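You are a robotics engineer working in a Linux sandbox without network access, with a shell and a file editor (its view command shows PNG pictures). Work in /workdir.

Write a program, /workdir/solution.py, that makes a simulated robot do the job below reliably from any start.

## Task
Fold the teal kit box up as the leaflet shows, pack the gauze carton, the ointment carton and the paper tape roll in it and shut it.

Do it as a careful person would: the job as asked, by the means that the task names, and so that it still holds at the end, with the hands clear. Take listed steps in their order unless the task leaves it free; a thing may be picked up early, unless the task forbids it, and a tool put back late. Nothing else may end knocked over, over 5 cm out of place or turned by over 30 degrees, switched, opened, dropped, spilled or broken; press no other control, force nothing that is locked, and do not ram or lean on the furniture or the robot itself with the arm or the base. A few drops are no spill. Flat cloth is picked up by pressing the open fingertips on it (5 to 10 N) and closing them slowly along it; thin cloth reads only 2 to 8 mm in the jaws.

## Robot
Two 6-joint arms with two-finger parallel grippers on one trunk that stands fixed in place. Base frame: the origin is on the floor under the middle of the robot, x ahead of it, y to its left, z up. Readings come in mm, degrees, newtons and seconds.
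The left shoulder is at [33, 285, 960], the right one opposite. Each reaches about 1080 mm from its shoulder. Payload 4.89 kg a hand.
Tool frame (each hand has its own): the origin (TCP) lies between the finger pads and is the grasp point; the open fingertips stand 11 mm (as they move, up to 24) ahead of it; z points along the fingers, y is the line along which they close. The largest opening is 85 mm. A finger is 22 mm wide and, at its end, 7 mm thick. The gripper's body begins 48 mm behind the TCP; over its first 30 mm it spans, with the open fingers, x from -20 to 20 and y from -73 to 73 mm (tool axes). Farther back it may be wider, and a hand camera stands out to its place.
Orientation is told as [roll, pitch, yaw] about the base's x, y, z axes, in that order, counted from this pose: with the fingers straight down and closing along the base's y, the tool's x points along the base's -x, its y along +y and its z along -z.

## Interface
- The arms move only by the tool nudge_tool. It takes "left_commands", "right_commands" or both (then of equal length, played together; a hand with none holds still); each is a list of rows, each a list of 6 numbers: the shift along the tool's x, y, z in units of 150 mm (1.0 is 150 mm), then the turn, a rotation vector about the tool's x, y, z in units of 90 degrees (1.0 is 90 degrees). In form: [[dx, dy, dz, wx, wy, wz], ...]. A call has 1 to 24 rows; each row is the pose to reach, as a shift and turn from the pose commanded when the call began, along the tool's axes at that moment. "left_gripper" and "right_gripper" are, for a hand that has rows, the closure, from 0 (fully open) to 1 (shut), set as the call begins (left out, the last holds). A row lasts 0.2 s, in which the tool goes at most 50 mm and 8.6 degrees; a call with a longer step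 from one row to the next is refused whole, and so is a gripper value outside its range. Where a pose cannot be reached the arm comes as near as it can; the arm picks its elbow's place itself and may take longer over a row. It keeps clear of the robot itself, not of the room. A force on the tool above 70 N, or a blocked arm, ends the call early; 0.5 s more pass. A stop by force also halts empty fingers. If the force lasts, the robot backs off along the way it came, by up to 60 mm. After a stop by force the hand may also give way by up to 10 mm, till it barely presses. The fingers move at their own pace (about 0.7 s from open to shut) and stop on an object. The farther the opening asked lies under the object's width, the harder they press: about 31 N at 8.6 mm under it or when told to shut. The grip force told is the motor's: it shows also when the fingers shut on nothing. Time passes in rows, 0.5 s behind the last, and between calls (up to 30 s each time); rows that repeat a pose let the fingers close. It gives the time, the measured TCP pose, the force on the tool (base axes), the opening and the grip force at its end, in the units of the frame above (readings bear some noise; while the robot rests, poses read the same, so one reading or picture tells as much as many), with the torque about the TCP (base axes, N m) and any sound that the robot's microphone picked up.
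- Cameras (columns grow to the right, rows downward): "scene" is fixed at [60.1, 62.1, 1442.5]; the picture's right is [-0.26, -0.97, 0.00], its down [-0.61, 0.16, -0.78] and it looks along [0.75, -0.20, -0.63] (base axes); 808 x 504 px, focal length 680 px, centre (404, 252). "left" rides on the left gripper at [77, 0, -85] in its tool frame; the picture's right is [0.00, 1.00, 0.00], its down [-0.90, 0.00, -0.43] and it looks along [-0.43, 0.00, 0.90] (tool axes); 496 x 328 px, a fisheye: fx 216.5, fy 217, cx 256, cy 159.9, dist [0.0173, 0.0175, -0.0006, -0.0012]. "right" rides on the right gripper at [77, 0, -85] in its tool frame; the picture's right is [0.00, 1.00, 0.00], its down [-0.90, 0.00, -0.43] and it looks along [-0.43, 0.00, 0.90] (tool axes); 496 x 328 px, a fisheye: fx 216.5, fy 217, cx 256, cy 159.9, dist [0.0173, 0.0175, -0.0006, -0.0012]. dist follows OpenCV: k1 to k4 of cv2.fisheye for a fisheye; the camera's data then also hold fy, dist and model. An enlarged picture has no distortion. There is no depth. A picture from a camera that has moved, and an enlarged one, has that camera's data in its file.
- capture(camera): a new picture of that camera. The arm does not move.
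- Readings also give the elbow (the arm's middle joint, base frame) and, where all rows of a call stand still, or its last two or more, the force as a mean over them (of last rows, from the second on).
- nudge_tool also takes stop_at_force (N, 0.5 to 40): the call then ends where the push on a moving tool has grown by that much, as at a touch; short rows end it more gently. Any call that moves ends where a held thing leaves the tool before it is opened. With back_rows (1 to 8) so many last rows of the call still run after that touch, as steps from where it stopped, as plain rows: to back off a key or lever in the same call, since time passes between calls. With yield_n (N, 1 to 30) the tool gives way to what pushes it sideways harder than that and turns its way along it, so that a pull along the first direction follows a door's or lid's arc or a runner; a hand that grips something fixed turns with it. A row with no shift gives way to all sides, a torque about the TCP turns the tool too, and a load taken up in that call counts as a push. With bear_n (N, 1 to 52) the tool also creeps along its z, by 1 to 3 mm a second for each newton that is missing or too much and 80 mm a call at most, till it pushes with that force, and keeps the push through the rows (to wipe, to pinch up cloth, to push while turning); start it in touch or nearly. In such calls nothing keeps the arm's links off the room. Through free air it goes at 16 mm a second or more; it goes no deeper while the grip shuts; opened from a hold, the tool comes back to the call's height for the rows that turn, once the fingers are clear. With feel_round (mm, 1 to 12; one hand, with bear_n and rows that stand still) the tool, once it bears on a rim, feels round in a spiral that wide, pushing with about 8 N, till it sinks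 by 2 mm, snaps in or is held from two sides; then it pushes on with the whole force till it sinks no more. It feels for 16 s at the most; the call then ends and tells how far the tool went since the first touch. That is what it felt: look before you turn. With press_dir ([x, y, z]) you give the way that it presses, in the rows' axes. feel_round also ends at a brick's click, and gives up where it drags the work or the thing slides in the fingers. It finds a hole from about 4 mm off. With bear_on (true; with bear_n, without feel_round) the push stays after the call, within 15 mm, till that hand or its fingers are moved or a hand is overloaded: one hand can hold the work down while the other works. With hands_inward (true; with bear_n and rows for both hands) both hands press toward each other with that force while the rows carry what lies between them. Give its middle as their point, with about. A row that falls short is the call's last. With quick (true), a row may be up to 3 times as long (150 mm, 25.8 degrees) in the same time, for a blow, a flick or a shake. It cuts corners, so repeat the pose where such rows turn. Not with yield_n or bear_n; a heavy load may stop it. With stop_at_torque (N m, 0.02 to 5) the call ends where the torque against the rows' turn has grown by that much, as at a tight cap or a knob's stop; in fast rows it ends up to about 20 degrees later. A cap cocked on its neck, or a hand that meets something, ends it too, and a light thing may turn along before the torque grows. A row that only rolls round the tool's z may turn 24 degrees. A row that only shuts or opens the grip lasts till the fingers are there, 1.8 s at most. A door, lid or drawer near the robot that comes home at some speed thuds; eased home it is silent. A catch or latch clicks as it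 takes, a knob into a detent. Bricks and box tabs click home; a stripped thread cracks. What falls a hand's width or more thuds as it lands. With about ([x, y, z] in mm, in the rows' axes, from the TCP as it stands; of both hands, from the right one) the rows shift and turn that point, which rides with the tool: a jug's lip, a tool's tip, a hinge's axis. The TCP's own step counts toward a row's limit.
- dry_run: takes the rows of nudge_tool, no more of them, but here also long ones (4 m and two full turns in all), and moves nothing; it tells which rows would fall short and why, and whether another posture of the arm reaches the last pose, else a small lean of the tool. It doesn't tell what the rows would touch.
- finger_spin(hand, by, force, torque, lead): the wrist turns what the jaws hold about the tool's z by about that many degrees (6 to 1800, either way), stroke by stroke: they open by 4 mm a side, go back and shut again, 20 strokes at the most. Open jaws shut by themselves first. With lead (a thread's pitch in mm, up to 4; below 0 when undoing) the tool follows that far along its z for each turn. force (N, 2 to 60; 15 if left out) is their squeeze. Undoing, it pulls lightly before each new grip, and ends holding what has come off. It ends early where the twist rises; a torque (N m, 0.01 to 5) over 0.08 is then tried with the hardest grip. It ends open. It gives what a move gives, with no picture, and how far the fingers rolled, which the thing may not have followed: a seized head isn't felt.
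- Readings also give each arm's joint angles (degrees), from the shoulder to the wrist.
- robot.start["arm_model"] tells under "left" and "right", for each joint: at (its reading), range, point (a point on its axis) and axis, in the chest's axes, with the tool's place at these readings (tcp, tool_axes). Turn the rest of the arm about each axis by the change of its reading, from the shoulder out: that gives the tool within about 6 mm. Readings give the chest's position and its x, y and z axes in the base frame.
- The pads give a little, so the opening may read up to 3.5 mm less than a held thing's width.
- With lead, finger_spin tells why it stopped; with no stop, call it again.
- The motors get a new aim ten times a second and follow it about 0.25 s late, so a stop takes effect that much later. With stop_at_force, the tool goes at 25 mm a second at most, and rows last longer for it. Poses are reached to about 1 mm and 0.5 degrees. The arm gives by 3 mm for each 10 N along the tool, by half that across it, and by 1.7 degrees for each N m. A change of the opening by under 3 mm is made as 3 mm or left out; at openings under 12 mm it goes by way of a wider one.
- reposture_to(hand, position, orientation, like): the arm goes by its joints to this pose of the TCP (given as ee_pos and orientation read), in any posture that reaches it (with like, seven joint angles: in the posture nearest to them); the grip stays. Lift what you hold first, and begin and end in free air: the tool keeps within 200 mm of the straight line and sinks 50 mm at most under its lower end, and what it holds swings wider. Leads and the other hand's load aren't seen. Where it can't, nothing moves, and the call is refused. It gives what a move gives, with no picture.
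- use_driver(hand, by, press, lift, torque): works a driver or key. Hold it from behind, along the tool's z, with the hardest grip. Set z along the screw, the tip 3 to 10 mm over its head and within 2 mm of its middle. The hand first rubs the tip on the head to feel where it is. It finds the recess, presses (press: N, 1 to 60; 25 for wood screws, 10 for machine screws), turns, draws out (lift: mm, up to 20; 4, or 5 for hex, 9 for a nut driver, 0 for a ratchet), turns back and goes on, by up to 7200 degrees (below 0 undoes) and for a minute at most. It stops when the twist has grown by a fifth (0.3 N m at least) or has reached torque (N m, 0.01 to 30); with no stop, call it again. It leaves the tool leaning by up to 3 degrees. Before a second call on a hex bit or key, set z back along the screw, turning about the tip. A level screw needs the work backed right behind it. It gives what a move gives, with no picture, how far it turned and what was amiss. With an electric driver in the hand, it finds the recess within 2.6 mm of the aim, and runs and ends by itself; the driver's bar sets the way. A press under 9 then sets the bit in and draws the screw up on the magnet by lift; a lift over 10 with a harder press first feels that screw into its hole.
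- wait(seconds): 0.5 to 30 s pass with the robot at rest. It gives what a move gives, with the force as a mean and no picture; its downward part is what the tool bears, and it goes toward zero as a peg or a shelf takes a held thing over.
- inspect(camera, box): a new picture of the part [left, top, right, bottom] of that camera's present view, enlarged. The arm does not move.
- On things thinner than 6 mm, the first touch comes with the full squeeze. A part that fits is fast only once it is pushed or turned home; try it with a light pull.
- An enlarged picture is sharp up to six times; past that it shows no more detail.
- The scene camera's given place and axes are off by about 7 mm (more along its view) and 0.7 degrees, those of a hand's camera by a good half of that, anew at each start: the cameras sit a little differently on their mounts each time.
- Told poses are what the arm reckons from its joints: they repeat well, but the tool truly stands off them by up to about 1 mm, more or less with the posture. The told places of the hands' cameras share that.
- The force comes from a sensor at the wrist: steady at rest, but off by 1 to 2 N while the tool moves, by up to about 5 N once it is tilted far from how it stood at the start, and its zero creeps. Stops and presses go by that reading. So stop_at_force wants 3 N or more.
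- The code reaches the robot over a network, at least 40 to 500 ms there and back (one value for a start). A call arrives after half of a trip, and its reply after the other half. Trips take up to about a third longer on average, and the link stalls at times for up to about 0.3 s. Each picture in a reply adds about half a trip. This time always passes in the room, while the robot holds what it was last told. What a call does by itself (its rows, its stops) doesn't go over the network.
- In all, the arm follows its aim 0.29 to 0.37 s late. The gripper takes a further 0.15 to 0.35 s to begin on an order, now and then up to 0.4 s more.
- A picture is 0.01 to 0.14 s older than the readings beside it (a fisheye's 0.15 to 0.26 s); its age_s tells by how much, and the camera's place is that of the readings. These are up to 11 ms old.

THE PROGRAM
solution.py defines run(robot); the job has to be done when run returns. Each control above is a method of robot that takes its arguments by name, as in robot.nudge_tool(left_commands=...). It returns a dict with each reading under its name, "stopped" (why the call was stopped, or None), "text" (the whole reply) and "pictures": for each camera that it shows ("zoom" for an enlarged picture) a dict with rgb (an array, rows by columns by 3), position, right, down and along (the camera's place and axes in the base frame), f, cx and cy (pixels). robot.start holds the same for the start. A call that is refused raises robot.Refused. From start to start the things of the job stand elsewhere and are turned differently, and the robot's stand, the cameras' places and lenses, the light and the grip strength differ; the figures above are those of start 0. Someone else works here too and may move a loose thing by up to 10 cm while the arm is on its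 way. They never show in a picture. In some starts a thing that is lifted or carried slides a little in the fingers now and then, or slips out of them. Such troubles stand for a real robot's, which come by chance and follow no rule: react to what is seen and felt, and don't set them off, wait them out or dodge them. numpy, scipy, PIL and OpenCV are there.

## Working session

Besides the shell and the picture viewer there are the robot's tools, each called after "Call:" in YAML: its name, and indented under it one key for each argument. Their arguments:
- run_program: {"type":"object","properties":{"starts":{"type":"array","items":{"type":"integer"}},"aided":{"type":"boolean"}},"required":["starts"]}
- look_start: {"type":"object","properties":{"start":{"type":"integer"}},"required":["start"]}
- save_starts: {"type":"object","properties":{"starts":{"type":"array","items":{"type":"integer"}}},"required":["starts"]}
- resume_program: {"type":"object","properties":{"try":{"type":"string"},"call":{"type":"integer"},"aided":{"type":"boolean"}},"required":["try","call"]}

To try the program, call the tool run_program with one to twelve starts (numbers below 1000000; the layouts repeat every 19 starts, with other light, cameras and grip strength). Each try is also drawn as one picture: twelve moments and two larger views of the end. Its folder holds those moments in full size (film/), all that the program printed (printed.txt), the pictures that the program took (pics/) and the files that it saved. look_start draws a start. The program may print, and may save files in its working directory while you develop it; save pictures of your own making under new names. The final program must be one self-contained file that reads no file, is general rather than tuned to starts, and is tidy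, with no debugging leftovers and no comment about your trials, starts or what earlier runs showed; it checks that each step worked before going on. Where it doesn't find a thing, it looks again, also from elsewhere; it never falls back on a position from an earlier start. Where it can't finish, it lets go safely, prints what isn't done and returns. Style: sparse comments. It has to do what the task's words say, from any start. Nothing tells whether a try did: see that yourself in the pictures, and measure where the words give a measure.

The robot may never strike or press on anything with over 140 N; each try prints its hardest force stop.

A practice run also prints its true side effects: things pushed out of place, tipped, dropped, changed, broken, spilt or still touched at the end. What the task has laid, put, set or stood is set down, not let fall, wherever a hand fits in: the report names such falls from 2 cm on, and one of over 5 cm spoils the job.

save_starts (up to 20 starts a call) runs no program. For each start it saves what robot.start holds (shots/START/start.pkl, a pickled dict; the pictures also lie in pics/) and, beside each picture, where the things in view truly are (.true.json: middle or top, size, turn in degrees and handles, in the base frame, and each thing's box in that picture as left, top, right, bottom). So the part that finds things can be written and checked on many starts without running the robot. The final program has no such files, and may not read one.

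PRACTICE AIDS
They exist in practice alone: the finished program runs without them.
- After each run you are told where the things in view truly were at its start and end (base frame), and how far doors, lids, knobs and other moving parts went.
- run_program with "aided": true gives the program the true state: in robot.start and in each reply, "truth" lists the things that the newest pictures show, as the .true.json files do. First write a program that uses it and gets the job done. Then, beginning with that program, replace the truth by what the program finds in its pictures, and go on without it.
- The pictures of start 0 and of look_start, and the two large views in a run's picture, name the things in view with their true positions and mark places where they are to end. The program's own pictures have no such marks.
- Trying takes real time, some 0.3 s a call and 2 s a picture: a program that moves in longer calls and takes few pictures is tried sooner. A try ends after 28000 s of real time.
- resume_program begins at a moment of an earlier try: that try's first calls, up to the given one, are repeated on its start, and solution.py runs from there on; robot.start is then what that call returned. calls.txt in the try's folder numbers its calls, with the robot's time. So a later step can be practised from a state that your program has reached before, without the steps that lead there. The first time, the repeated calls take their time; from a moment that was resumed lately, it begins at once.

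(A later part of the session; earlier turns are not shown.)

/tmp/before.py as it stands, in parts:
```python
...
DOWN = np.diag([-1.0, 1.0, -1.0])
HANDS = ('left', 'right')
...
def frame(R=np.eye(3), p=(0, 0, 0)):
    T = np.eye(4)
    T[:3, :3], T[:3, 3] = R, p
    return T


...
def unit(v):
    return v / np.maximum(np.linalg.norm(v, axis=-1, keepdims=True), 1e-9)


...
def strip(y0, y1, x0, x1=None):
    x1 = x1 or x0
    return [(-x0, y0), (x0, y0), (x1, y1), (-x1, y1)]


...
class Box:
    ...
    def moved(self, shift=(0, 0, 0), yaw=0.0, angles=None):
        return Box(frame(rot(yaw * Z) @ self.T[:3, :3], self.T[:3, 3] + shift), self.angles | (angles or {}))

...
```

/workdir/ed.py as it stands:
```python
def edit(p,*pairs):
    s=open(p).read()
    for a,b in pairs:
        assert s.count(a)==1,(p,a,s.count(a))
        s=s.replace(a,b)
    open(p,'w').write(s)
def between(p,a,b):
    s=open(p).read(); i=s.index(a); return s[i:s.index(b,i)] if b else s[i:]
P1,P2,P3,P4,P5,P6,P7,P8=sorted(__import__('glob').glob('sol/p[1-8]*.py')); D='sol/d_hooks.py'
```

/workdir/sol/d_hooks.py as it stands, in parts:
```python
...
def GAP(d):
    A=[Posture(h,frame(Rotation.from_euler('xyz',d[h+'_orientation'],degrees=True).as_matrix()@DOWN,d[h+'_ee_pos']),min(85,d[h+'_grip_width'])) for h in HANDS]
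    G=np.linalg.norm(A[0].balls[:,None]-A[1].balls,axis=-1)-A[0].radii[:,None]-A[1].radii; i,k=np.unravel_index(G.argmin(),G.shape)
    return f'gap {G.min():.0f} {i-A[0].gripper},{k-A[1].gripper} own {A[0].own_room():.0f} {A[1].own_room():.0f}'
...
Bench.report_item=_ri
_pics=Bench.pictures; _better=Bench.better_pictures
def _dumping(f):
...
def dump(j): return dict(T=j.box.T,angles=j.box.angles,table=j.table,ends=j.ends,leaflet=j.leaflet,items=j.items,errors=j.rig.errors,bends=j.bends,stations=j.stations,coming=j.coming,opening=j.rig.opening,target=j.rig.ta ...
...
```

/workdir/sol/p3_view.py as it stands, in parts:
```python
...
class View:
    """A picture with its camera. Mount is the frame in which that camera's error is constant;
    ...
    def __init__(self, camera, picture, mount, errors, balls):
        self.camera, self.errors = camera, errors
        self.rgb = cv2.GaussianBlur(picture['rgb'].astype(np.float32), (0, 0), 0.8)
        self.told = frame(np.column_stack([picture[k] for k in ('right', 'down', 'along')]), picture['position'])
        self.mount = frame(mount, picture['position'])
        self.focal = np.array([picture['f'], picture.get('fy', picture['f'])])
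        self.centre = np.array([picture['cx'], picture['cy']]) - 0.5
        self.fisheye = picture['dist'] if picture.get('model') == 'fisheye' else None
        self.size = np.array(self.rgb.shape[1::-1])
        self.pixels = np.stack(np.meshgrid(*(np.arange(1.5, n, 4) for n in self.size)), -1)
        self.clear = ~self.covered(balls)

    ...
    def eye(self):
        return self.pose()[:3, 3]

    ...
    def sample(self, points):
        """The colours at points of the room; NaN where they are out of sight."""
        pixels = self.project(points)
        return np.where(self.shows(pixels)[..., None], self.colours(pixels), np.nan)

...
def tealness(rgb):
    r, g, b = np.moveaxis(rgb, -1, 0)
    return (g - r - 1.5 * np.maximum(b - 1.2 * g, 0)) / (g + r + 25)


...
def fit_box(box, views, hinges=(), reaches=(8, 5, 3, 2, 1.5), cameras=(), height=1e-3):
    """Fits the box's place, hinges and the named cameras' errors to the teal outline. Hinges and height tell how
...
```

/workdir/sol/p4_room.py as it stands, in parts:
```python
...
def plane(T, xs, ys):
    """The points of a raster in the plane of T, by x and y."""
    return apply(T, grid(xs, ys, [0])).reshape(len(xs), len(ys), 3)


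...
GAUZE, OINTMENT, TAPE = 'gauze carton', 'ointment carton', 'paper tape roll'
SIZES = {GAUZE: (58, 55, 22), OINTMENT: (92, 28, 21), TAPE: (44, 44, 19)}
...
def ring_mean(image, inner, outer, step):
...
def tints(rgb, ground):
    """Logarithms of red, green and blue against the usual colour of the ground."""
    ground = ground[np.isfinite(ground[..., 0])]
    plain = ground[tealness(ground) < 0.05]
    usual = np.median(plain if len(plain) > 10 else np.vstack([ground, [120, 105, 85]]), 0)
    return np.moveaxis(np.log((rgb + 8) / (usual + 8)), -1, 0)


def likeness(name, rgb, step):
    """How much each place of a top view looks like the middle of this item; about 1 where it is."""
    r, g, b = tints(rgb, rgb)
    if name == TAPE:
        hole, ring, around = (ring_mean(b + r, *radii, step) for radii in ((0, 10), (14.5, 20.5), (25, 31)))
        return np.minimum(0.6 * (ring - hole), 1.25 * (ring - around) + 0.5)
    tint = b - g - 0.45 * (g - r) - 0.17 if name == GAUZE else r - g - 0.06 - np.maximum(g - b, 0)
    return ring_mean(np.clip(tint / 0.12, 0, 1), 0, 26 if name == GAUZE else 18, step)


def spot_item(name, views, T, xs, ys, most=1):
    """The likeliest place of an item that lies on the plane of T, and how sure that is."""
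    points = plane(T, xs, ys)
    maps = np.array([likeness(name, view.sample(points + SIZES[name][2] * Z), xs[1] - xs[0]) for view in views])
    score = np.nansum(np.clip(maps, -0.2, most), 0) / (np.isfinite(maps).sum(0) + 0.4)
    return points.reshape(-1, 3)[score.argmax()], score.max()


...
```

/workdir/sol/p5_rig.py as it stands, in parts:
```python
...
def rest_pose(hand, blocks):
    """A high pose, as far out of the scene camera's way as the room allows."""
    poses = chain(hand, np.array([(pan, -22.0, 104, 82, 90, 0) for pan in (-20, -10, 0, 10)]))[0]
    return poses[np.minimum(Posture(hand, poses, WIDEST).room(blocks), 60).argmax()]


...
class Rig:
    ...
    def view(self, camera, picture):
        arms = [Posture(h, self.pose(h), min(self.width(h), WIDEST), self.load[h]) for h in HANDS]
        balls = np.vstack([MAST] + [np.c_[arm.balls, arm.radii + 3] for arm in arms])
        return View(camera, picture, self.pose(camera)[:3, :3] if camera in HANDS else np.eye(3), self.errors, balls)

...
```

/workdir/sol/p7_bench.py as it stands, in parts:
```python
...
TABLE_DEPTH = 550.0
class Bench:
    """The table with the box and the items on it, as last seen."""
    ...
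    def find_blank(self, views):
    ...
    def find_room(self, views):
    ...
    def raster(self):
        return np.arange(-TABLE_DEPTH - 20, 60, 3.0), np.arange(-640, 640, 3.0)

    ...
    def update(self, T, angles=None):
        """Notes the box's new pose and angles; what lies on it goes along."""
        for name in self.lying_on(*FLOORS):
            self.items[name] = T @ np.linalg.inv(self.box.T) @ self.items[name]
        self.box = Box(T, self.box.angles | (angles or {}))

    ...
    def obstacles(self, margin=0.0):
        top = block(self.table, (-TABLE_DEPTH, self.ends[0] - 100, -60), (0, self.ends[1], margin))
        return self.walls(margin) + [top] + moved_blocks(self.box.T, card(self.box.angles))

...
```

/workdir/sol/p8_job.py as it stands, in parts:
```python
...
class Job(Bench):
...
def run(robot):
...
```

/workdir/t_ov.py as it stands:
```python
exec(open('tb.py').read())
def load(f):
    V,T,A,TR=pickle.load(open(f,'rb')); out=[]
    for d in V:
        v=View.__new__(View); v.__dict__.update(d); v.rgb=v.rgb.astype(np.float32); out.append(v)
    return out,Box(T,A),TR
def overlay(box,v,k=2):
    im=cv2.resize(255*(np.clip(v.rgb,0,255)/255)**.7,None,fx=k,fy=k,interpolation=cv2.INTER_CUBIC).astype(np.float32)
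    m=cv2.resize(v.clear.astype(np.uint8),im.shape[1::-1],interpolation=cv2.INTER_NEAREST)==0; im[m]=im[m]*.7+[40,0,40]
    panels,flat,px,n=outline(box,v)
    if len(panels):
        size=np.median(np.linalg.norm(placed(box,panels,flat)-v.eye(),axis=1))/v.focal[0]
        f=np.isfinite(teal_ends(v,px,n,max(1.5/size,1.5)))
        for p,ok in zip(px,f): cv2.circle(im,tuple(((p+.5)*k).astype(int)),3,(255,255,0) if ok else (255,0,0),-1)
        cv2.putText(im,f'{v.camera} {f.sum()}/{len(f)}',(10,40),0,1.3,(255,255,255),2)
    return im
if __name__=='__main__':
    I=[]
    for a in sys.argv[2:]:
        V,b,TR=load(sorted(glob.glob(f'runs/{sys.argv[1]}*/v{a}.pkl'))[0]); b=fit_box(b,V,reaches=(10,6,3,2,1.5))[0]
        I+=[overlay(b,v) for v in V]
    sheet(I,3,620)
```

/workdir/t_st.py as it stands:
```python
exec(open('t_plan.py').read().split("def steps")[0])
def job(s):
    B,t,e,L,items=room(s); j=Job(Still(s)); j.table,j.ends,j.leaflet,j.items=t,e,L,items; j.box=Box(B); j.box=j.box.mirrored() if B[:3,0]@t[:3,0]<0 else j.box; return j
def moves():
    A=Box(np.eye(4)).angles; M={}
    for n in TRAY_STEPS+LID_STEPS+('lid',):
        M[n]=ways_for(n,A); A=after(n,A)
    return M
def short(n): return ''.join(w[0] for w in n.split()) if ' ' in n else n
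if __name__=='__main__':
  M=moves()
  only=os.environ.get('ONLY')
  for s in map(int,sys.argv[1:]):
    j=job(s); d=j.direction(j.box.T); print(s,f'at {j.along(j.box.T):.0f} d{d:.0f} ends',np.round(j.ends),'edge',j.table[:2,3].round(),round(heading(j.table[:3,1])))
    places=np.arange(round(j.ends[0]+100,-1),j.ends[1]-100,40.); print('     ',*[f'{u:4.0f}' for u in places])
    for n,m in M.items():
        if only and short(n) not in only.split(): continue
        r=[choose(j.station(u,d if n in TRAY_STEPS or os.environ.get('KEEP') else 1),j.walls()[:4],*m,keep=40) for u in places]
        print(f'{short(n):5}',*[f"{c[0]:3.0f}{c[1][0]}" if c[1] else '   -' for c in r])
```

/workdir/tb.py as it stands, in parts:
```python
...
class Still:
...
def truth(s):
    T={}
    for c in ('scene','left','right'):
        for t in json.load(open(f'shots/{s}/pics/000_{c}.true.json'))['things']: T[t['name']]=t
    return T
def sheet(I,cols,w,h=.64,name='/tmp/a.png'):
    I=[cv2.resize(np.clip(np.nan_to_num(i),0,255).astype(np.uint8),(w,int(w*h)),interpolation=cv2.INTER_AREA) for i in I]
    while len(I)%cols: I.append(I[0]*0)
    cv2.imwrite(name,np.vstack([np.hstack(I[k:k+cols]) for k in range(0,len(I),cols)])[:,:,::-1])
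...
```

```bash
cd /workdir && export OMP_NUM_THREADS=1; mkdir -p sv && cat > t_rep.py <<'EOF'
exec(open('t_st.py').read().rsplit("if __name__",1)[0])
CAM=frame(np.column_stack([[0,1,0],unit(np.array([-.9,0,-.43])),unit(np.array([-.43,0,.9]))]),[77,0,-85])
def picture(f):
    d=json.load(open(f[:-3]+'json')); d['rgb']=cv2.imread(f)[:,:,::-1]; return d
def hand_pose(d):
    R=Rotation.from_matrix(np.column_stack([d[k] for k in ('right','down','along')])).as_matrix(); return frame(R,d['position'])@np.linalg.inv(CAM)
def put(rig,h,P,w):
    rig.reading=dict(rig.reading); rig.reading[h+'_ee_pos']=P[:3,3]; rig.reading[h+'_orientation']=Rotation.from_matrix(P[:3,:3]@DOWN).as_euler('xyz',degrees=True); rig.reading[h+'_grip_width']=w
def rebuild(run):
    n=int(run.split('start')[1])%19; F=sorted(glob.glob(f'runs/{run}/pics/*.png')); S=Still(n); S.start=dict(S.start)
    S.start['pictures']={c:picture(f'runs/{run}/pics/000_{c}.png') for c in ('scene',*HANDS)}
    j=Job(S); rig=j.rig; V=list(rig.first_view.values()); j.find_blank(V); j.find_room(V); rest={h:rest_pose(h,j.obstacles(margin=40)) for h in HANDS}
    for f in F[3:]:
        c=f.split('_')[-1][:-4]; d=picture(f)
        for h in HANDS: put(rig,h,hand_pose(d) if h==c else rest[h],0)
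        V.append(rig.view(c if c in HANDS else 'scene',d))
        if len(V)>4 and V[-2].camera=='scene': break
    j.box=fit_box(j.box,V,cameras=rig.errors,height=20)[0]; j.box=j.box.moved((740-j.box.T[2,3])*Z); j.box=fit_box(j.box,V,reaches=(3,2,1.5),cameras=rig.errors)[0]; j.find_room(V)
    pickle.dump(([dict(v.__dict__,rgb=v.rgb.round().astype(np.uint8),pixels=None) for v in V],j.box.T,j.table,truth(n)),open(f'sv/{run}.pkl','wb'))
def cached(f):
    V,T,table,TR=pickle.load(open(f,'rb')); out=[]
    for d in V:
        v=View.__new__(View); v.__dict__.update(d); v.rgb=v.rgb.astype(np.float32); out.append(v)
    return out,Box(T),table,TR
if __name__=='__main__':
    for r in sys.argv[1:]:
        if not os.path.exists(f'sv/{r}.pkl'):
            try: rebuild(r)
            except Exception as e: print(r,repr(e))
EOF
R=$(ls runs | grep -E "^0(62|63|64|67|74)_"); (python t_rep.py $(echo "$R" | awk 'NR%2') & python t_rep.py $(echo "$R" | awk 'NR%2==0') & wait); ls sv | wc -l
cat > t_pk.py <<'EOF'
exec(open('t_rep.py').read().rsplit("if __name__",1)[0])
xs,ys=Bench.raster(None)
for f in sorted(glob.glob('sv/*.pkl')):
    V,b,T,TR=cached(f); P=plane(T,xs,ys); L=plane(np.eye(4),xs,ys); out=[]
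    for name in SIZES:
        if name not in TR: out.append('-'); continue
        maps=np.array([likeness(name,v.sample(P+SIZES[name][2]*Z),3) for v in V]); n=np.isfinite(maps).sum(0); s=np.nansum(np.clip(maps,-.2,1),0)
        near=np.linalg.norm(P[...,:2]-TR[name]['centre'][:2],axis=-1)<70; sc=s/(n+.4); k=np.unravel_index(np.where(near,-1,sc).argmax(),sc.shape); t=np.unravel_index(np.where(near,sc,-1).argmax(),sc.shape)
        on=np.where(near|(L[...,0]>0),-1,sc)
        out.append(f'{sc[t]:.2f}/{n[t]:<2} F{sc[k]:.2f}/{n[k]:<2}@{L[k][0]:.0f},{L[k][1]:.0f} on{on.max():.2f}'.ljust(36))
    print(f[12:-4].ljust(3),*out)
EOF
python t_pk.py
```

```text
43
53  0.59/8  F0.55/1 @57,-640 on0.22      0.51/8  F0.19/8 @-255,299 on0.19     0.91/8  F0.37/9 @-357,-28 on0.37    
54  0.75/10 F0.27/9 @-228,308 on0.27     0.78/9  F0.48/9 @-216,284 on0.48     0.93/8  F0.38/9 @-357,68 on0.38     
59  0.17/3  F0.20/3 @-318,638 on0.20     0.54/5  F0.02/2 @57,-358 on0.01      0.95/7  F0.40/6 @-363,47 on0.40     
62  0.84/9  F0.28/6 @-276,368 on0.28     0.69/6  F0.09/2 @-120,-640 on0.09    0.91/7  F0.36/10@-360,-1 on0.36     
64  0.59/8  F0.41/9 @-255,281 on0.41     0.91/8  F0.20/10@-276,245 on0.20     0.86/8  F0.38/8 @-360,-49 on0.38    
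66  0.70/5  F0.42/9 @-120,407 on0.42     0.95/9  F0.18/9 @-87,383 on0.18      0.94/10 F0.39/9 @-357,59 on0.39     
0   0.72/3  F0.33/1 @-207,371 on0.33     0.72/2  F0.57/2 @-198,356 on0.57     0.83/2  F0.38/2 @-360,146 on0.38    
46  0.87/10 F0.50/1 @57,-640 on0.34      0.75/11 F0.46/11@-129,269 on0.46     0.89/4  F0.41/9 @-360,8 on0.41      
48  0.68/10 F0.24/8 @-183,347 on0.24     0.54/8  F0.10/1 @-30,-520 on0.10     0.94/7  F0.40/8 @-354,116 on0.40    
49  0.88/7  F0.65/1 @57,-619 on0.32      0.71/9  F0.20/9 @-138,281 on0.20     0.91/8  F0.38/9 @-357,128 on0.38    
50  0.54/7  F0.34/1 @0,-640 on0.34       0.62/6  F0.25/8 @-153,254 on0.25     0.76/4  F0.38/9 @-360,74 on0.38     
51  0.85/9  F0.71/1 @51,-628 on0.47      0.63/10 F0.24/1 @-33,-520 on0.24     0.91/4  F0.44/9 @-354,62 on0.44     
55  0.66/9  F0.59/1 @57,-640 on0.26      0.70/9  F0.37/9 @-33,287 on0.37      0.82/5  F0.41/6 @-363,-154 on0.41   
56  0.75/6  F0.27/6 @-180,305 on0.27     0.55/6  F0.17/3 @0,-475 on0.17       0.89/6  F0.43/11@-354,53 on0.43     
57  0.81/8  F0.45/1 @39,-640 on0.32      0.66/7  F0.39/7 @-198,353 on0.39     0.95/10 F0.44/7 @-360,146 on0.44    
60  0.74/7  F0.28/11@-267,305 on0.28     0.65/11 F0.31/11@-252,278 on0.31     0.86/5  F0.42/10@-348,38 on0.42     
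61  0.69/9  F0.20/9 @-99,338 on0.20      0.70/9  F0.13/1 @-15,-565 on0.13     0.94/7  F0.41/8 @-360,-76 on0.41    
63  0.66/6  F0.31/7 @-192,287 on0.31     0.68/7  F0.20/8 @-159,266 on0.20     0.96/9  F0.37/10@-366,-37 on0.37    
77  0.76/5  F0.22/1 @57,-616 on0.20      0.58/6  F0.33/6 @-138,428 on0.33     0.95/7  F0.40/8 @-363,-7 on0.40     
100 0.82/6  F0.56/3 @57,-562 on0.54      0.70/5  F0.05/2 @-156,-577 on0.05    0.91/7  F0.38/10@-357,-1 on0.38     
101 0.80/7  F0.66/2 @-189,-595 on0.66    0.73/8  F0.23/9 @-159,263 on0.23     0.95/7  F0.41/11@-363,122 on0.41    
102 0.42/6  F0.33/9 @-255,272 on0.33     0.80/9  F0.13/10@-270,242 on0.13     0.93/7  F0.40/9 @-351,110 on0.40    
103 0.77/9  F0.25/10@-141,299 on0.25     0.62/10 F0.27/10@-132,269 on0.27     0.91/6  F0.45/8 @-360,8 on0.45      
104 0.69/4  F0.61/2 @-24,-628 on0.61     0.94/8  F0.12/9 @-84,386 on0.12      0.93/9  F0.45/8 @-357,59 on0.45     
105 0.75/9  F0.25/7 @-213,332 on0.25     0.57/8  F0.11/6 @-117,-451 on0.11    0.94/7  F0.39/9 @-357,113 on0.39    
106 0.79/7  F0.52/1 @57,-619 on0.44      0.60/8  F0.24/9 @-141,278 on0.24     0.86/7  F0.39/8 @-357,131 on0.39    
107 0.63/6  F0.44/1 @57,-514 on0.40      0.60/7  F0.23/7 @-159,260 on0.23     0.84/6  F0.39/8 @-357,80 on0.39     
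108 0.82/9  F0.59/1 @21,-640 on0.46      0.65/10 F0.20/11@-225,323 on0.20     0.91/4  F0.46/10@-354,62 on0.46     
109 0.72/5  F0.60/1 @-231,-592 on0.60    0.70/4  F0.27/5 @-78,353 on0.27      0.95/7  F0.42/8 @-366,149 on0.42    
110 0.63/8  F0.25/8 @-255,335 on0.25     0.60/8  F0.23/8 @-255,299 on0.23     0.95/8  F0.37/8 @-345,131 on0.37    
111 0.87/9  F0.47/2 @-63,-640 on0.47     0.66/7  F0.42/7 @-213,284 on0.42     0.94/7  F0.45/8 @-357,68 on0.45     
112 0.73/9  F0.31/10@-45,314 on0.31      0.72/10 F0.36/10@-33,287 on0.36      0.70/5  F0.38/6 @-363,-154 on0.38   
113 0.70/7  F0.51/2 @6,-640 on0.41       0.57/7  F0.13/6 @-135,272 on0.13     0.95/7  F0.40/11@-351,56 on0.40     
114 0.80/9  F0.29/5 @-216,380 on0.29     0.73/5  F0.36/6 @-201,350 on0.36     0.93/8  F0.38/7 @-363,-13 on0.38    
115 0.77/6  F0.23/4 @-165,449 on0.23     0.71/4  F0.31/5 @-135,434 on0.31     0.93/8  F0.35/9 @-366,-4 on0.35     
116 0.71/8  F0.39/1 @-186,-607 on0.39    0.60/9  F0.07/4 @33,401 on0.06       0.96/9  F0.37/9 @-363,47 on0.37     
117 0.67/8  F0.52/2 @57,-568 on0.44      0.73/10 F0.36/10@-246,281 on0.36     0.88/6  F0.41/10@-348,35 on0.41     
118 0.64/9  F0.21/9 @-57,353 on0.21      0.66/9  F0.24/3 @-219,-517 on0.24    0.94/7  F0.34/7 @-360,-73 on0.34    
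119 0.82/8  F0.35/2 @-84,-640 on0.35     0.67/7  F0.11/2 @-63,-538 on0.11     0.87/6  F0.38/7 @-351,161 on0.38    
120 0.72/6  F0.47/2 @-21,-595 on0.47     0.79/6  F0.20/7 @-153,272 on0.20     0.96/9  F0.41/10@-366,122 on0.41    
121 0.62/8  F0.71/1 @45,-589 on0.71      0.92/9  F0.18/2 @-222,-475 on0.18    0.95/8  F0.41/8 @-360,-49 on0.41    
122 0.78/11 F0.24/11@-144,296 on0.24     0.60/11 F0.29/11@-129,269 on0.29     0.91/6  F0.46/9 @-360,8 on0.46      
123 0.71/6  F0.40/9 @-120,410 on0.40     0.95/9  F0.17/9 @-81,389 on0.17      0.94/8  F0.41/9 @-354,59 on0.41     
```

```bash
cd /workdir && export OMP_NUM_THREADS=1; cat > t_pk.py <<'EOF'
exec(open('t_rep.py').read().rsplit("if __name__",1)[0])
xs,ys=Bench.raster(None); L=plane(np.eye(4),xs,ys)
def lk(name,rgb,sur,teal):
    r,g,b=tints(rgb,rgb)
    if name==TAPE: return likeness(name,rgb,3)
    tint=b-g-0.45*(g-r)-0.17 if name==GAUZE else r-g-0.06-np.maximum(g-b,0)
    m=np.clip(tint/0.12,0,1)
    if teal: m=m*(tealness(rgb)<teal)
    return ring_mean(m,0,26 if name==GAUZE else 18,3)-sur*np.nan_to_num(ring_mean(np.nan_to_num(m),55,75,3))
VAR=[(0,0,.03),(0,0,.15),(1,0,.15),(1,.12,.15),(1,0,.25)]
R={}
for f in sorted(glob.glob('sv/*.pkl')):
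    if f.endswith('start0.pkl'): continue
    V,b,T,TR=cached(f); P=plane(T,xs,ys)
    for name in SIZES:
        if name not in TR: continue
        S=[v.sample(P+SIZES[name][2]*Z) for v in V]; near=np.linalg.norm(P[...,:2]-TR[name]['centre'][:2],axis=-1)<70
        for var in VAR:
            maps=np.array([lk(name,s,*var[:2]) for s in S]); n=np.isfinite(maps).sum(0); sc=np.nansum(np.clip(maps,-.2,1),0)/(n+var[2]*len(V))
            R.setdefault((name,var),[]).append((sc[near].max(),sc[~near&(L[...,0]<0)].max(),f[12:-4]))
for k,v in R.items():
    v.sort(key=lambda r:r[0]-r[1]); print(k[0][:5],k[1],*[f'{s}:{a:.2f}/{b:.2f}' for a,b,s in v[:6]],'| maxF %.2f'%max(r[1] for r in v))
I=[]
for r in ('062_start59','067_start102'):
    V,b,T,TR=cached(f'sv/{r}.pkl'); c=np.array(TR[GAUZE]['centre']); P=plane(frame(T[:3,:3],[*c[:2],762]),*[np.arange(-130,130,2.)]*2)
    S=[np.nan_to_num(v.sample(P)) for v in V]; S=[255*(s/255)**.7 for s in S if s[65,65].sum()>0][:7]; I+=S+[S[0]*0]*(7-len(S))
sheet(I,7,170,1)
EOF
python t_pk.py
```

```text
gauze (0, 0, 0.03) 121:0.62/0.72 59:0.18/0.22 104:0.69/0.61 102:0.43/0.33 109:0.72/0.62 101:0.81/0.67 | maxF 0.72
gauze (0, 0, 0.15) 59:0.14/0.18 102:0.34/0.28 104:0.51/0.37 64:0.50/0.35 121:0.53/0.36 66:0.56/0.36 | maxF 0.42
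gauze (1, 0, 0.15) 59:0.13/0.12 102:0.32/0.25 121:0.48/0.34 64:0.48/0.33 104:0.51/0.35 66:0.55/0.34 | maxF 0.35
gauze (1, 0.12, 0.15) 59:0.13/0.12 102:0.32/0.25 121:0.48/0.34 64:0.48/0.33 104:0.51/0.35 66:0.55/0.34 | maxF 0.35
gauze (1, 0, 0.25) 59:0.11/0.11 102:0.28/0.22 104:0.42/0.32 121:0.43/0.30 64:0.43/0.29 66:0.47/0.30 | maxF 0.32
ointm (0, 0, 0.03) 111:0.66/0.42 77:0.58/0.33 57:0.66/0.39 46:0.75/0.46 54:0.78/0.48 122:0.60/0.29 | maxF 0.48
ointm (0, 0, 0.15) 77:0.47/0.27 111:0.55/0.35 57:0.55/0.32 46:0.66/0.41 54:0.67/0.41 53:0.43/0.16 | maxF 0.41
ointm (1, 0, 0.15) 77:0.42/0.22 111:0.51/0.31 57:0.51/0.29 46:0.62/0.36 54:0.63/0.37 114:0.53/0.26 | maxF 0.37
ointm (1, 0.12, 0.15) 77:0.42/0.22 111:0.51/0.31 57:0.51/0.29 46:0.62/0.36 54:0.63/0.37 114:0.53/0.26 | maxF 0.37
ointm (1, 0, 0.25) 77:0.36/0.19 111:0.45/0.27 57:0.45/0.26 114:0.44/0.22 54:0.56/0.33 46:0.56/0.33 | maxF 0.33
paper (0, 0, 0.03) 112:0.70/0.38 50:0.77/0.39 55:0.82/0.41 60:0.86/0.42 108:0.91/0.46 122:0.91/0.46 | maxF 0.46
paper (0, 0, 0.15) 112:0.54/0.31 50:0.58/0.33 108:0.67/0.40 51:0.67/0.38 46:0.66/0.35 60:0.67/0.37 | maxF 0.40
paper (1, 0, 0.15) 112:0.54/0.31 50:0.58/0.33 108:0.67/0.40 51:0.67/0.38 46:0.66/0.35 60:0.67/0.37 | maxF 0.40
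paper (1, 0.12, 0.15) 112:0.54/0.31 50:0.58/0.33 108:0.67/0.40 51:0.67/0.38 46:0.66/0.35 60:0.67/0.37 | maxF 0.40
paper (1, 0, 0.25) 50:0.48/0.30 112:0.46/0.28 108:0.55/0.36 51:0.55/0.34 46:0.54/0.32 60:0.56/0.33 | maxF 0.36
```

View /tmp/a.png

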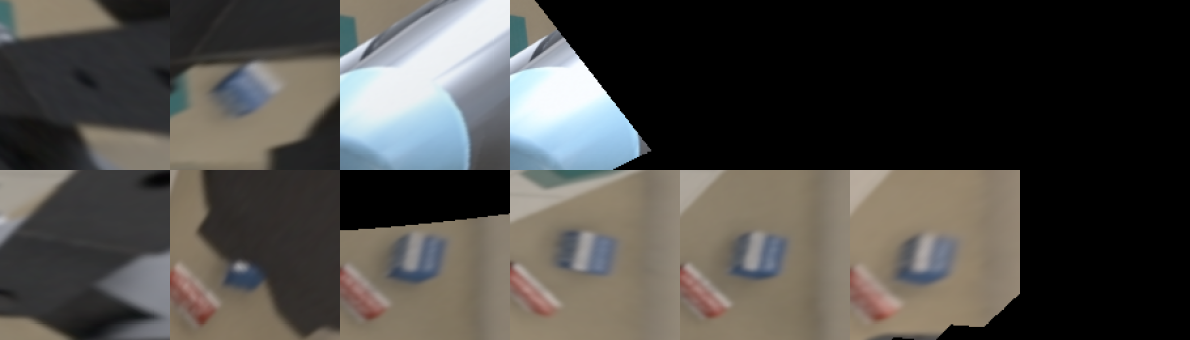

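```bash
cd /workdir && export OMP_NUM_THREADS=1; python - <<'EOF'
s=open('t_rep.py').read()
s=s.replace("    j=Job(S); rig=j.rig;","""    for h in HANDS:
        P=hand_pose(S.start['pictures'][h]); S.start[h+'_ee_pos']=P[:3,3]; S.start[h+'_orientation']=Rotation.from_matrix(P[:3,:3]@DOWN).as_euler('xyz',degrees=True)
    j=Job(S); rig=j.rig;""")
open('t_rep.py','w').write(s)
s=open('t_pk.py').read()
a=s.index("    tint=b-g"); b=s.index("R={}")
s=s[:a]+'''    blue,red=np.clip((b-g-0.45*(g-r)-0.17)/.12,0,1),np.clip((r-g-0.06-np.maximum(g-b,0))/.12,0,1)
    m,o=(blue,red) if name==GAUZE else (red,blue)
    return ring_mean(m-teal*o,0,26 if name==GAUZE else 18,3)-sur*np.nan_to_num(ring_mean(np.nan_to_num(m),55,75,3))
VAR=[(0,0,.15),(0,1,.15),(1,1,.15)]
'''+s[b:s.index("I=[]")].replace("for name in SIZES","for name in (GAUZE,OINTMENT)").replace("f.endswith('start0.pkl')","f.endswith(('start0.pkl','start59.pkl'))")
open('t_pk.py','w').write(s)
EOF
rm sv/*; R=$(ls runs | grep -E "^0(62|64|67|74)_"); (python t_rep.py $(echo "$R" | awk 'NR%2') & python t_rep.py $(echo "$R" | awk 'NR%2==0') & wait); python t_pk.py
```

```text
gauze (0, 0, 0.15) 102:0.44/0.34 104:0.55/0.36 64:0.52/0.33 66:0.55/0.36 121:0.55/0.34 123:0.58/0.36 | maxF 0.43
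gauze (0, 1, 0.15) 104:0.55/0.36 121:0.55/0.34 101:0.68/0.43 109:0.60/0.35 100:0.67/0.36 117:0.58/0.27 | maxF 0.43
gauze (1, 1, 0.15) 121:0.53/0.19 104:0.54/0.17 102:0.43/0.04 109:0.58/0.17 64:0.51/0.07 66:0.54/0.09 | maxF 0.22
ointm (0, 0, 0.15) 54:0.64/0.41 57:0.61/0.36 46:0.64/0.40 55:0.61/0.33 77:0.50/0.23 114:0.56/0.29 | maxF 0.41
ointm (0, 1, 0.15) 111:0.24/0.14 114:0.28/0.18 57:0.29/0.17 101:0.27/0.13 107:0.29/0.14 120:0.26/0.12 | maxF 0.21
ointm (1, 1, 0.15) 114:0.25/0.15 111:0.19/0.09 57:0.25/0.14 120:0.21/0.07 107:0.24/0.10 101:0.21/0.07 | maxF 0.17
```

```bash
cd /workdir && export OMP_NUM_THREADS=1; cat > /tmp/e4.py <<'EOF'
from ed import *
edit(P4,
('''    tint = b - g - 0.45 * (g - r) - 0.17 if name == GAUZE else r - g - 0.06 - np.maximum(g - b, 0)
    return ring_mean(np.clip(tint / 0.12, 0, 1), 0, 26 if name == GAUZE else 18, step)
''','''    blue, red = np.clip(np.array([b - g - 0.45 * (g - r) - 0.17, r - g - 0.06 - np.maximum(g - b, 0)]) / 0.12, 0, 1)
    middle = ring_mean(blue - red, 0, 26, step) if name == GAUZE else ring_mean(red, 0, 18, step)
    return middle - ring_mean(np.nan_to_num(blue if name == GAUZE else red), 55, 75, step)
'''),
('''    """The likeliest place of an item that lies on the plane of T, and how sure that is."""
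''','''    """The likeliest place of an item on the plane of T, and how sure that is. What few views show counts less."""
'''),
('''(np.isfinite(maps).sum(0) + 0.4)''','''(np.isfinite(maps).sum(0) + 0.15 * len(views) + 0.01)'''))
edit(P7,('np.arange(-TABLE_DEPTH - 20, 60, 3.0)','np.arange(-TABLE_DEPTH - 20, 12, 3.0)'))
EOF
PYTHONPATH=. python /tmp/e4.py; cat > /tmp/v.py <<'EOF'
exec(open('t_ov.py').read().rsplit("if __name__",1)[0])
I=[]
for r,n,name in (('072',432,GAUZE),('072',594,TAPE),('072',749,TAPE),('073',404,GAUZE),('073',554,OINTMENT),('072',1058,TAPE)):
    F=sorted(glob.glob(f'runs/{r}*/v*.pkl'),key=lambda f:abs(int(f[-8:-4].strip('/v'))-n)); V,b,TR=load(F[0]); c=np.array(TR[name]['centre'],float); row=[]
    for v in V[:3]:
        d=unit(c-v.eye()); u=unit(np.cross(d,Z)); w=np.cross(d,u); a=np.arange(-90,90,.75); P=c+a[None,:,None]*u+a[:,None,None]*w
        row.append(255*(np.nan_to_num(v.sample(P))/255)**.7)
    I+=row+[row[0]*0]*(3-len(row))
sheet(I,6,240,1)
EOF
python /tmp/v.py
```

```text
(no output)
```

View /tmp/a.png

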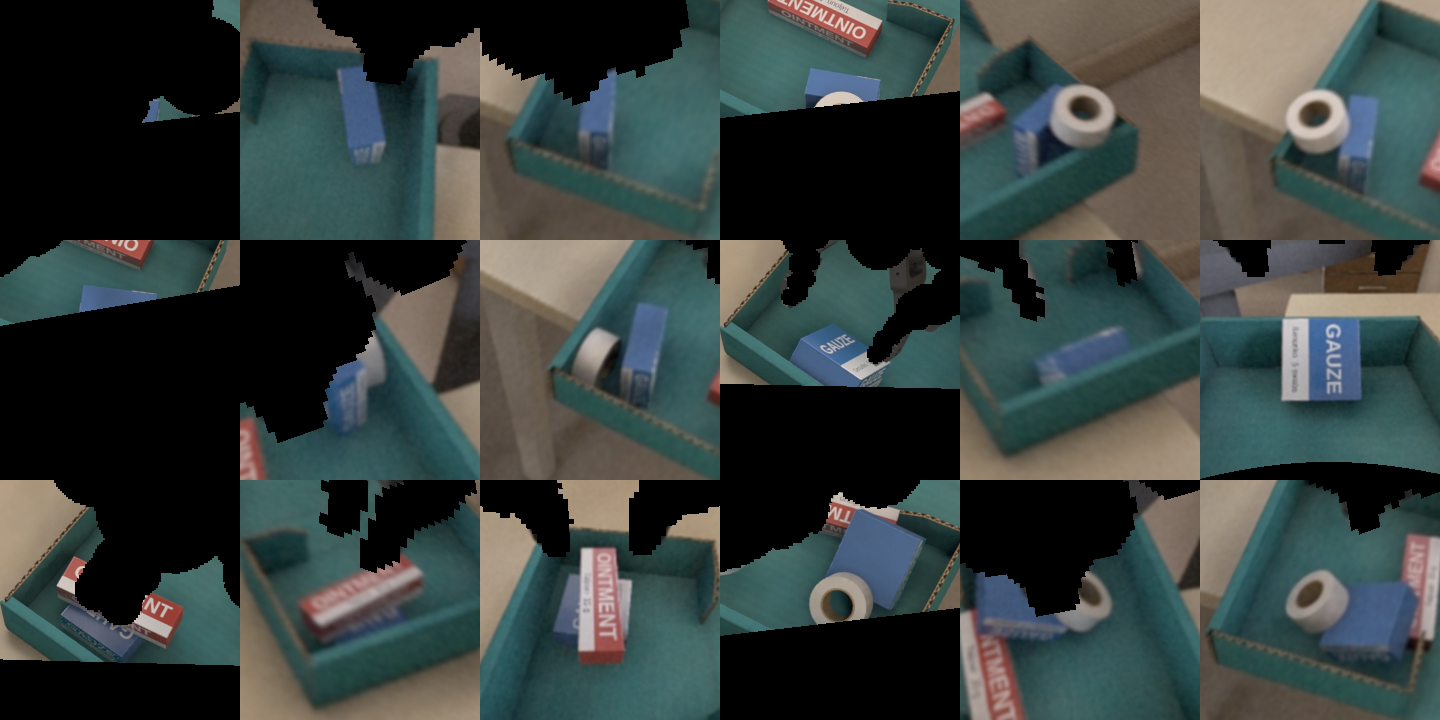

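```bash
cd /workdir && export OMP_NUM_THREADS=1; sed -n '/^#438 shift/,/^#483/p' runs/075_start119/log.txt | cut -c1-110; python - <<'EOF'
import cv2,glob,numpy as np
L=[l.split() for l in open('runs/074_start119/calls.txt')]
t={int(l[0]):float(l[1]) for l in L}
print(' '.join(f"{l[0]}{l[3][0]}:{float(l[1])-t[int(l[0])-1]:.1f}" for l in L[432:490]))
F=[f for f in sorted(glob.glob('runs/074_start119/pics/*.png')) if 436<=int(f.split('/')[-1][:3])<=486]
I=[]
for f in F[:24]:
    im=cv2.resize((255*(cv2.imread(f)/255)**.7).astype(np.uint8),(250,165),interpolation=cv2.INTER_AREA); cv2.putText(im,f.split('/')[-1][:-4],(3,14),0,.45,(255,255,255),1); I.append(im)
while len(I)%6: I.append(I[0]*0)
cv2.imwrite('/tmp/a.png',np.vstack([np.hstack(I[k:k+6]) for k in range(0,len(I),6)]))
EOF
```

```text
#438 shift_item gauze carton
   plan r turn 0 lean 0 [0, 0, 0, 180] [-30, -20, 3, 270]
 445 gauze box -372,-176,-90 err [1.5 1.5] 0 z751 t0
   holds 452 51.5 54.4 9.0
 456 see -40,-81,0.3 err [ 0.1 -0.4] -0.5 0.88/416 sd0.2
   holds 457 51.5 54.4 8.0
 464 see -40,-80,0.4 err [ 0.  -0.5] -0.5 0.87/440 sd0.2
 467 gauze box -30,-19,89 err [ 0.8 -0.6] 0 z754 t0
#467 carry
   plan l[0,0]
 475 see -42,-81,0.3 err [1.4 1.1] -0.5 0.94/559 sd0.2
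 483 see -47,-82,0.3 err [1.9 0.4] 0.4 0.95/555 sd0.2
#483 shift_item ointment carton
433n:3.3 434n:2.5 435i:0.2 436c:0.2 437i:0.2 438n:3.5 439n:1.7 440i:0.1 441i:0.2 442i:0.2 443n:2.6 444n:2.3 445n:2.6 446n:2.3 447n:2.4 448i:0.1 449i:0.2 450i:0.2 451n:5.9 452n:1.7 453n:5.5 454n:1.8 455i:0.1 456i:0.2 457c:0.2 458n:3.1 459n:1.6 460n:2.1 461n:1.8 462n:1.7 463n:2.0 464n:2.7 465n:5.6 466n:2.2 467n:1.5 468i:0.1 469i:0.2 470i:0.2 471i:0.4 472i:0.2 473c:0.2 474n:6.6 475n:1.4 476n:5.1 477n:1.8 478i:0.1 479i:0.2 480i:0.2 481n:3.3 482n:5.5 483n:1.8 484i:0.1 485i:0.2 486i:0.2 487n:5.8 488n:0.9 489n:1.8 490i:0.1
```

View /tmp/a.png

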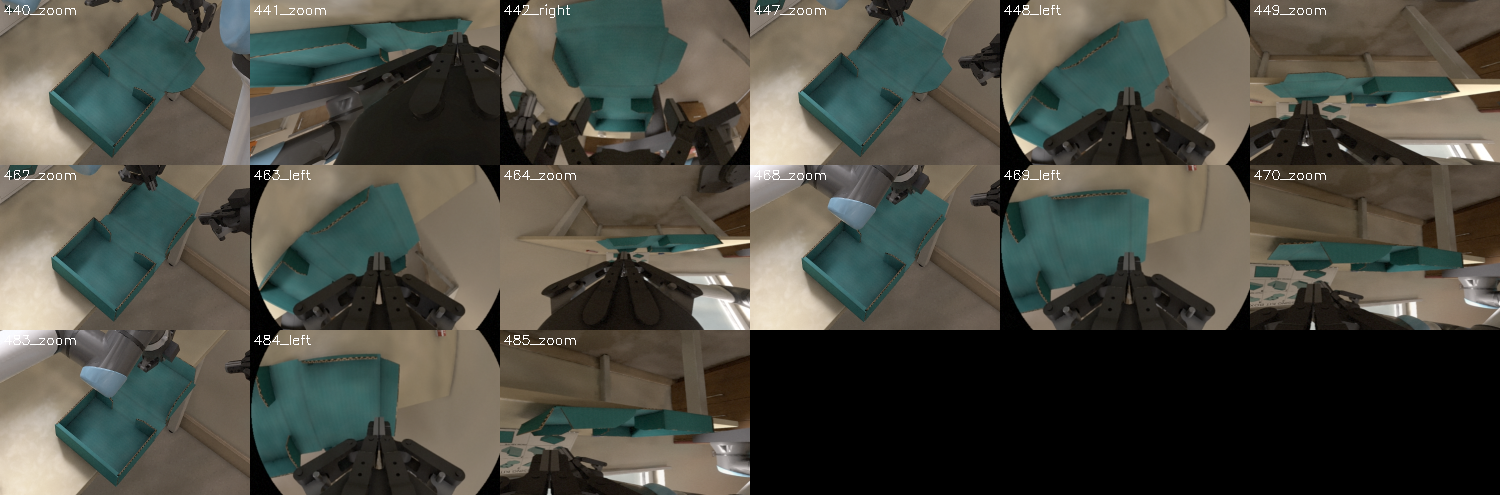

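```bash
cd /workdir && python - <<'EOF'
for r in ('074_start119','075_start119'):
    L=[l.split() for l in open(f'runs/{r}/calls.txt')]
    t={int(l[0]):float(l[1]) for l in L}
    print(' '.join(f"{l[0]}{l[3][0]}:{float(l[1])-t[int(l[0])-1]:.1f}" for l in L[322:348]))
EOF
sed -n '/^#326 fold/,/^#362/p' runs/075_start119/log.txt | cut -c1-130; grep -h -A3 "fold back" runs/0[67][0-9]*/log.txt | grep plan | sort | uniq -c | sort -rn | head -12; grep -h -A6 "fold back" runs/0[5-7][0-9]*/log.txt | grep -E "force|TROUBLE" | head
cat > solution.py <<'EOF'
def run(robot):
    s=robot.start
    print(s['text'][:900])
    for c in ('scene','left','right'): robot.capture(camera=c)
EOF
```

```text
323i:0.1 324i:0.2 325i:0.2 326n:5.9 327n:2.4 328i:0.1 329c:0.2 330c:0.2 331n:2.4 332n:2.1 333n:1.6 334n:2.5 335n:2.2 336n:3.8 337n:3.8 338n:2.5 339n:3.0 340n:2.0 341n:2.5 342n:2.6 343i:0.1 344c:0.2 345c:0.2 346n:6.2 347n:5.4 348n:3.3
323n:1.9 324i:0.1 325i:0.2 326i:0.2 327n:6.0 328n:2.4 329i:0.1 330c:0.2 331c:0.1 332n:2.4 333n:2.1 334n:1.6 335n:2.5 336n:2.1 337n:4.8 338n:2.6 339n:3.5 340n:2.6 341i:0.1 342c:0.2 343i:0.2 344n:6.2 345n:5.5 346n:1.0 347n:5.5 348n:1.6
#326 fold back 90
   plan r[180,60,0] l[10,5,3,30,0,0]
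 331 see -47,28,-0.4 err [1.5 0.2] -0.3 0.94/592 sd0.2
 343 see -48,27,-1.8 err [1.2 0.3] 0.4 0.90/571 sd0.2 back=36(36)
#343 lay_lid_flat
   plan r[0,0,0] l[0,-10,3,180,-15,0]
 351 see -48,28,-1.9 err [1.6 0.4] 0.3 0.82/530 sd0.2
 362 see -48,28,-1.8 err [1.8 0.4] -0.6 0.89/597 sd0.2 back=3(3) lid=0(-0)
#362 carry
     20    plan r[180,60,0] l[10,5,3,30,0,0]
      1    plan r[180,60,0] l[10,5,3,120,0,-15]
      1    plan r[180,60,0] l[10,5,3,0,0,-15]
```

Call:
resume_program:
  try: "074_start119"
  call: 336
  aided: true

```text
start 119: the program ran to its end; ended at 744 s after 3 calls; force stops 1, the hardest at 70 N; side effects: w kit is still touched; w kit back is still touched; picture: runs/076_start119/film.png
truly, at the start (base frame, mm): teal kit box middle [658.0, -114.0, 741.0], turned -145.0 degrees; gauze carton middle [851.0, -414.0, 751.0], turned 4.0 degrees; teal kit box inside top [659.0, -116.0, 743.0], turned -145.0 degrees; ointment carton middle [1011.0, -365.0, 750.0], turned -116.0 degrees; paper tape roll middle [417.0, 71.0, 749.0], turned -15.0 degrees; teal kit box right lid wing middle [683.0, -334.0, 741.0], turned to 0.0 degrees (shut 90.0, open 0.0); teal kit box right back ear middle [619.0, -261.0, 741.0], turned to 0.0 degrees (shut 90.0, open 0.0); teal kit box left front ear middle [695.0, 34.0, 741.0], turned to -0.0 degrees (shut 90.0, open 0.0); teal kit box lid middle [768.0, -271.0, 741.0], turned to 0.0 degrees (shut 90.0, open 0.0); teal kit box inner wall middle [570.0, 11.0, 741.0], turned to 0.0 degrees (shut 90.0, open 0.0); teal kit box lid flap middle [819.0, -343.0, 741.0], turned to 0.0 degrees (shut 90.0, open 0.0); teal kit box wall top middle [586.0, -12.0, 741.0], turned to -0.0 degrees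 (shut 90.0, open 0.0); teal kit box right side middle [563.0, -181.0, 741.0], turned to 0.0 degrees (shut 90.0, open 0.0); teal kit box front wall middle [601.0, -34.0, 741.0], turned to -0.0 degrees (shut 90.0, open 0.0); teal kit box back wall middle [714.0, -195.0, 741.0], turned to -0.0 degrees (shut 90.0, open 0.0); teal kit box left side middle [752.0, -48.0, 741.0], turned to 0.0 degrees (shut 90.0, open 0.0)
truly, at the end (base frame, mm): teal kit box middle [606.0, -259.0, 742.0], turned -136.0 degrees; teal kit box inside top [607.0, -261.0, 744.0], turned -136.0 degrees; ointment carton middle [1011.0, -365.0, 750.0], turned -116.0 degrees; paper tape roll middle [417.0, 71.0, 749.0], turned -15.0 degrees; teal kit box right back ear middle [608.0, -354.0, 766.0], turned to 91.5 degrees (shut 90.0, open 0.0); teal kit box back wall middle [666.0, -322.0, 763.0], turned to 56.5 degrees (shut 90.0, open 0.0); teal kit box inner wall middle [559.0, -211.0, 767.0], turned to 95.2 degrees (shut 90.0, open 0.0); teal kit box right lid wing middle [626.0, -433.0, 843.0], turned to 0.0 degrees (shut 90.0, open 0.0); teal kit box right side middle [540.0, -322.0, 766.0], turned to 90.4 degrees (shut 90.0, open 0.0); teal kit box wall top middle [557.0, -208.0, 790.0], turned to 83.9 degrees (shut 90.0, open 0.0); teal kit box front wall middle [554.0, -206.0, 766.0], turned to 89.4 degrees (shut 90.0, open 0.0); teal kit box left back ear middle [701.0, -265.0, 766.0], turned to 91.7 degrees (shut 90.0, open 0.0); teal kit box left side middle [672.0, -196.0, 766.0], turned to 90.4 degrees (shut 90.0, open 0.0); teal kit box lid middle [701.0, -359.0, 841.0], turned to -0.3 degrees (shut 90.0, open 0.0); teal kit box left lid wing middle [779.0, -288.0, 843.0], turned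 to 0.0 degrees (shut 90.0, open 0.0); teal kit box lid flap middle [735.0, -394.0, 915.0], turned to 0.0 degrees (shut 90.0, open 0.0)
truly, parts that move: teal kit box right lid wing turns from 90 (shut) to 0 (open) degrees: 0 at the start, 0 to 0 on the way, 0 at the end; teal kit box right back ear turns from 90 (shut) to 0 (open) degrees: 0 at the start, -45.1 to 153.8 on the way, 91.5 at the end; teal kit box left front ear turns from 90 (shut) to 0 (open) degrees: -0 at the start, -42.4 to 156.5 on the way, 89.6 at the end; teal kit box lid turns from 90 (shut) to 0 (open) degrees: 0 at the start, -0.3 to 0 on the way, -0.3 at the end; teal kit box inner wall turns from 90 (shut) to 0 (open) degrees: 0 at the start, -0.1 to 109 on the way, 95.2 at the end; teal kit box lid flap turns from 90 (shut) to 0 (open) degrees: 0 at the start, 0 to 0 on the way, 0 at the end; teal kit box wall top turns from 90 (shut) to 0 (open) degrees: -0 at the start, -0 to 98.6 on the way, 83.9 at the end; teal kit box right side turns from 90 (shut) to 0 (open) degrees: 0 at the start, 0 to 150.7 on the way, 90.4 at the end
time_s: 743.5
left_ee_pos: [606.0, -273.8, 767.3]
left_orientation: [0.1, 0.0, -105.2]
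left_force: [-0.9, 1.4, 2.5]
left_wrist_torque: [-0.01, -0.09, 0.0]
left_grip_width: 0.0
left_grip_force: 30.7
left_joint angles: [43.1, 68.5, 0.0, 37.3, 105.9, 90.0, -62.1]
left_elbow: [343.9, 145.0, 1116.0]
right_ee_pos: [612.2, -405.1, 769.6]
right_orientation: [-0.8, -59.9, 45.8]
right_force: [0.2, -0.2, 1.1]
right_wrist_torque: [-0.33, 0.24, -0.25]
right_grip_width: 0.0
right_grip_force: 32.7
right_joint angles: [-36.6, 45.5, 0.0, 134.0, 193.9, 31.1, -73.8]
right_elbow: [307.0, -595.0, 1258.0]
left joints allow a turn about the tool's z of: [110.0, -230.0]
right joints allow a turn about the tool's z of: [250.0, -100.0]
chest position: [-0.2, 0.1, 960.0]
chest axes: [[1.0, 0.0, 0.0001], [0.0, 1.0, 0.0], [-0.0001, 0.0, 1.0]]
stops so far: 1, the hardest at 70 N
stopped in row 17 (left hand): the fo
```

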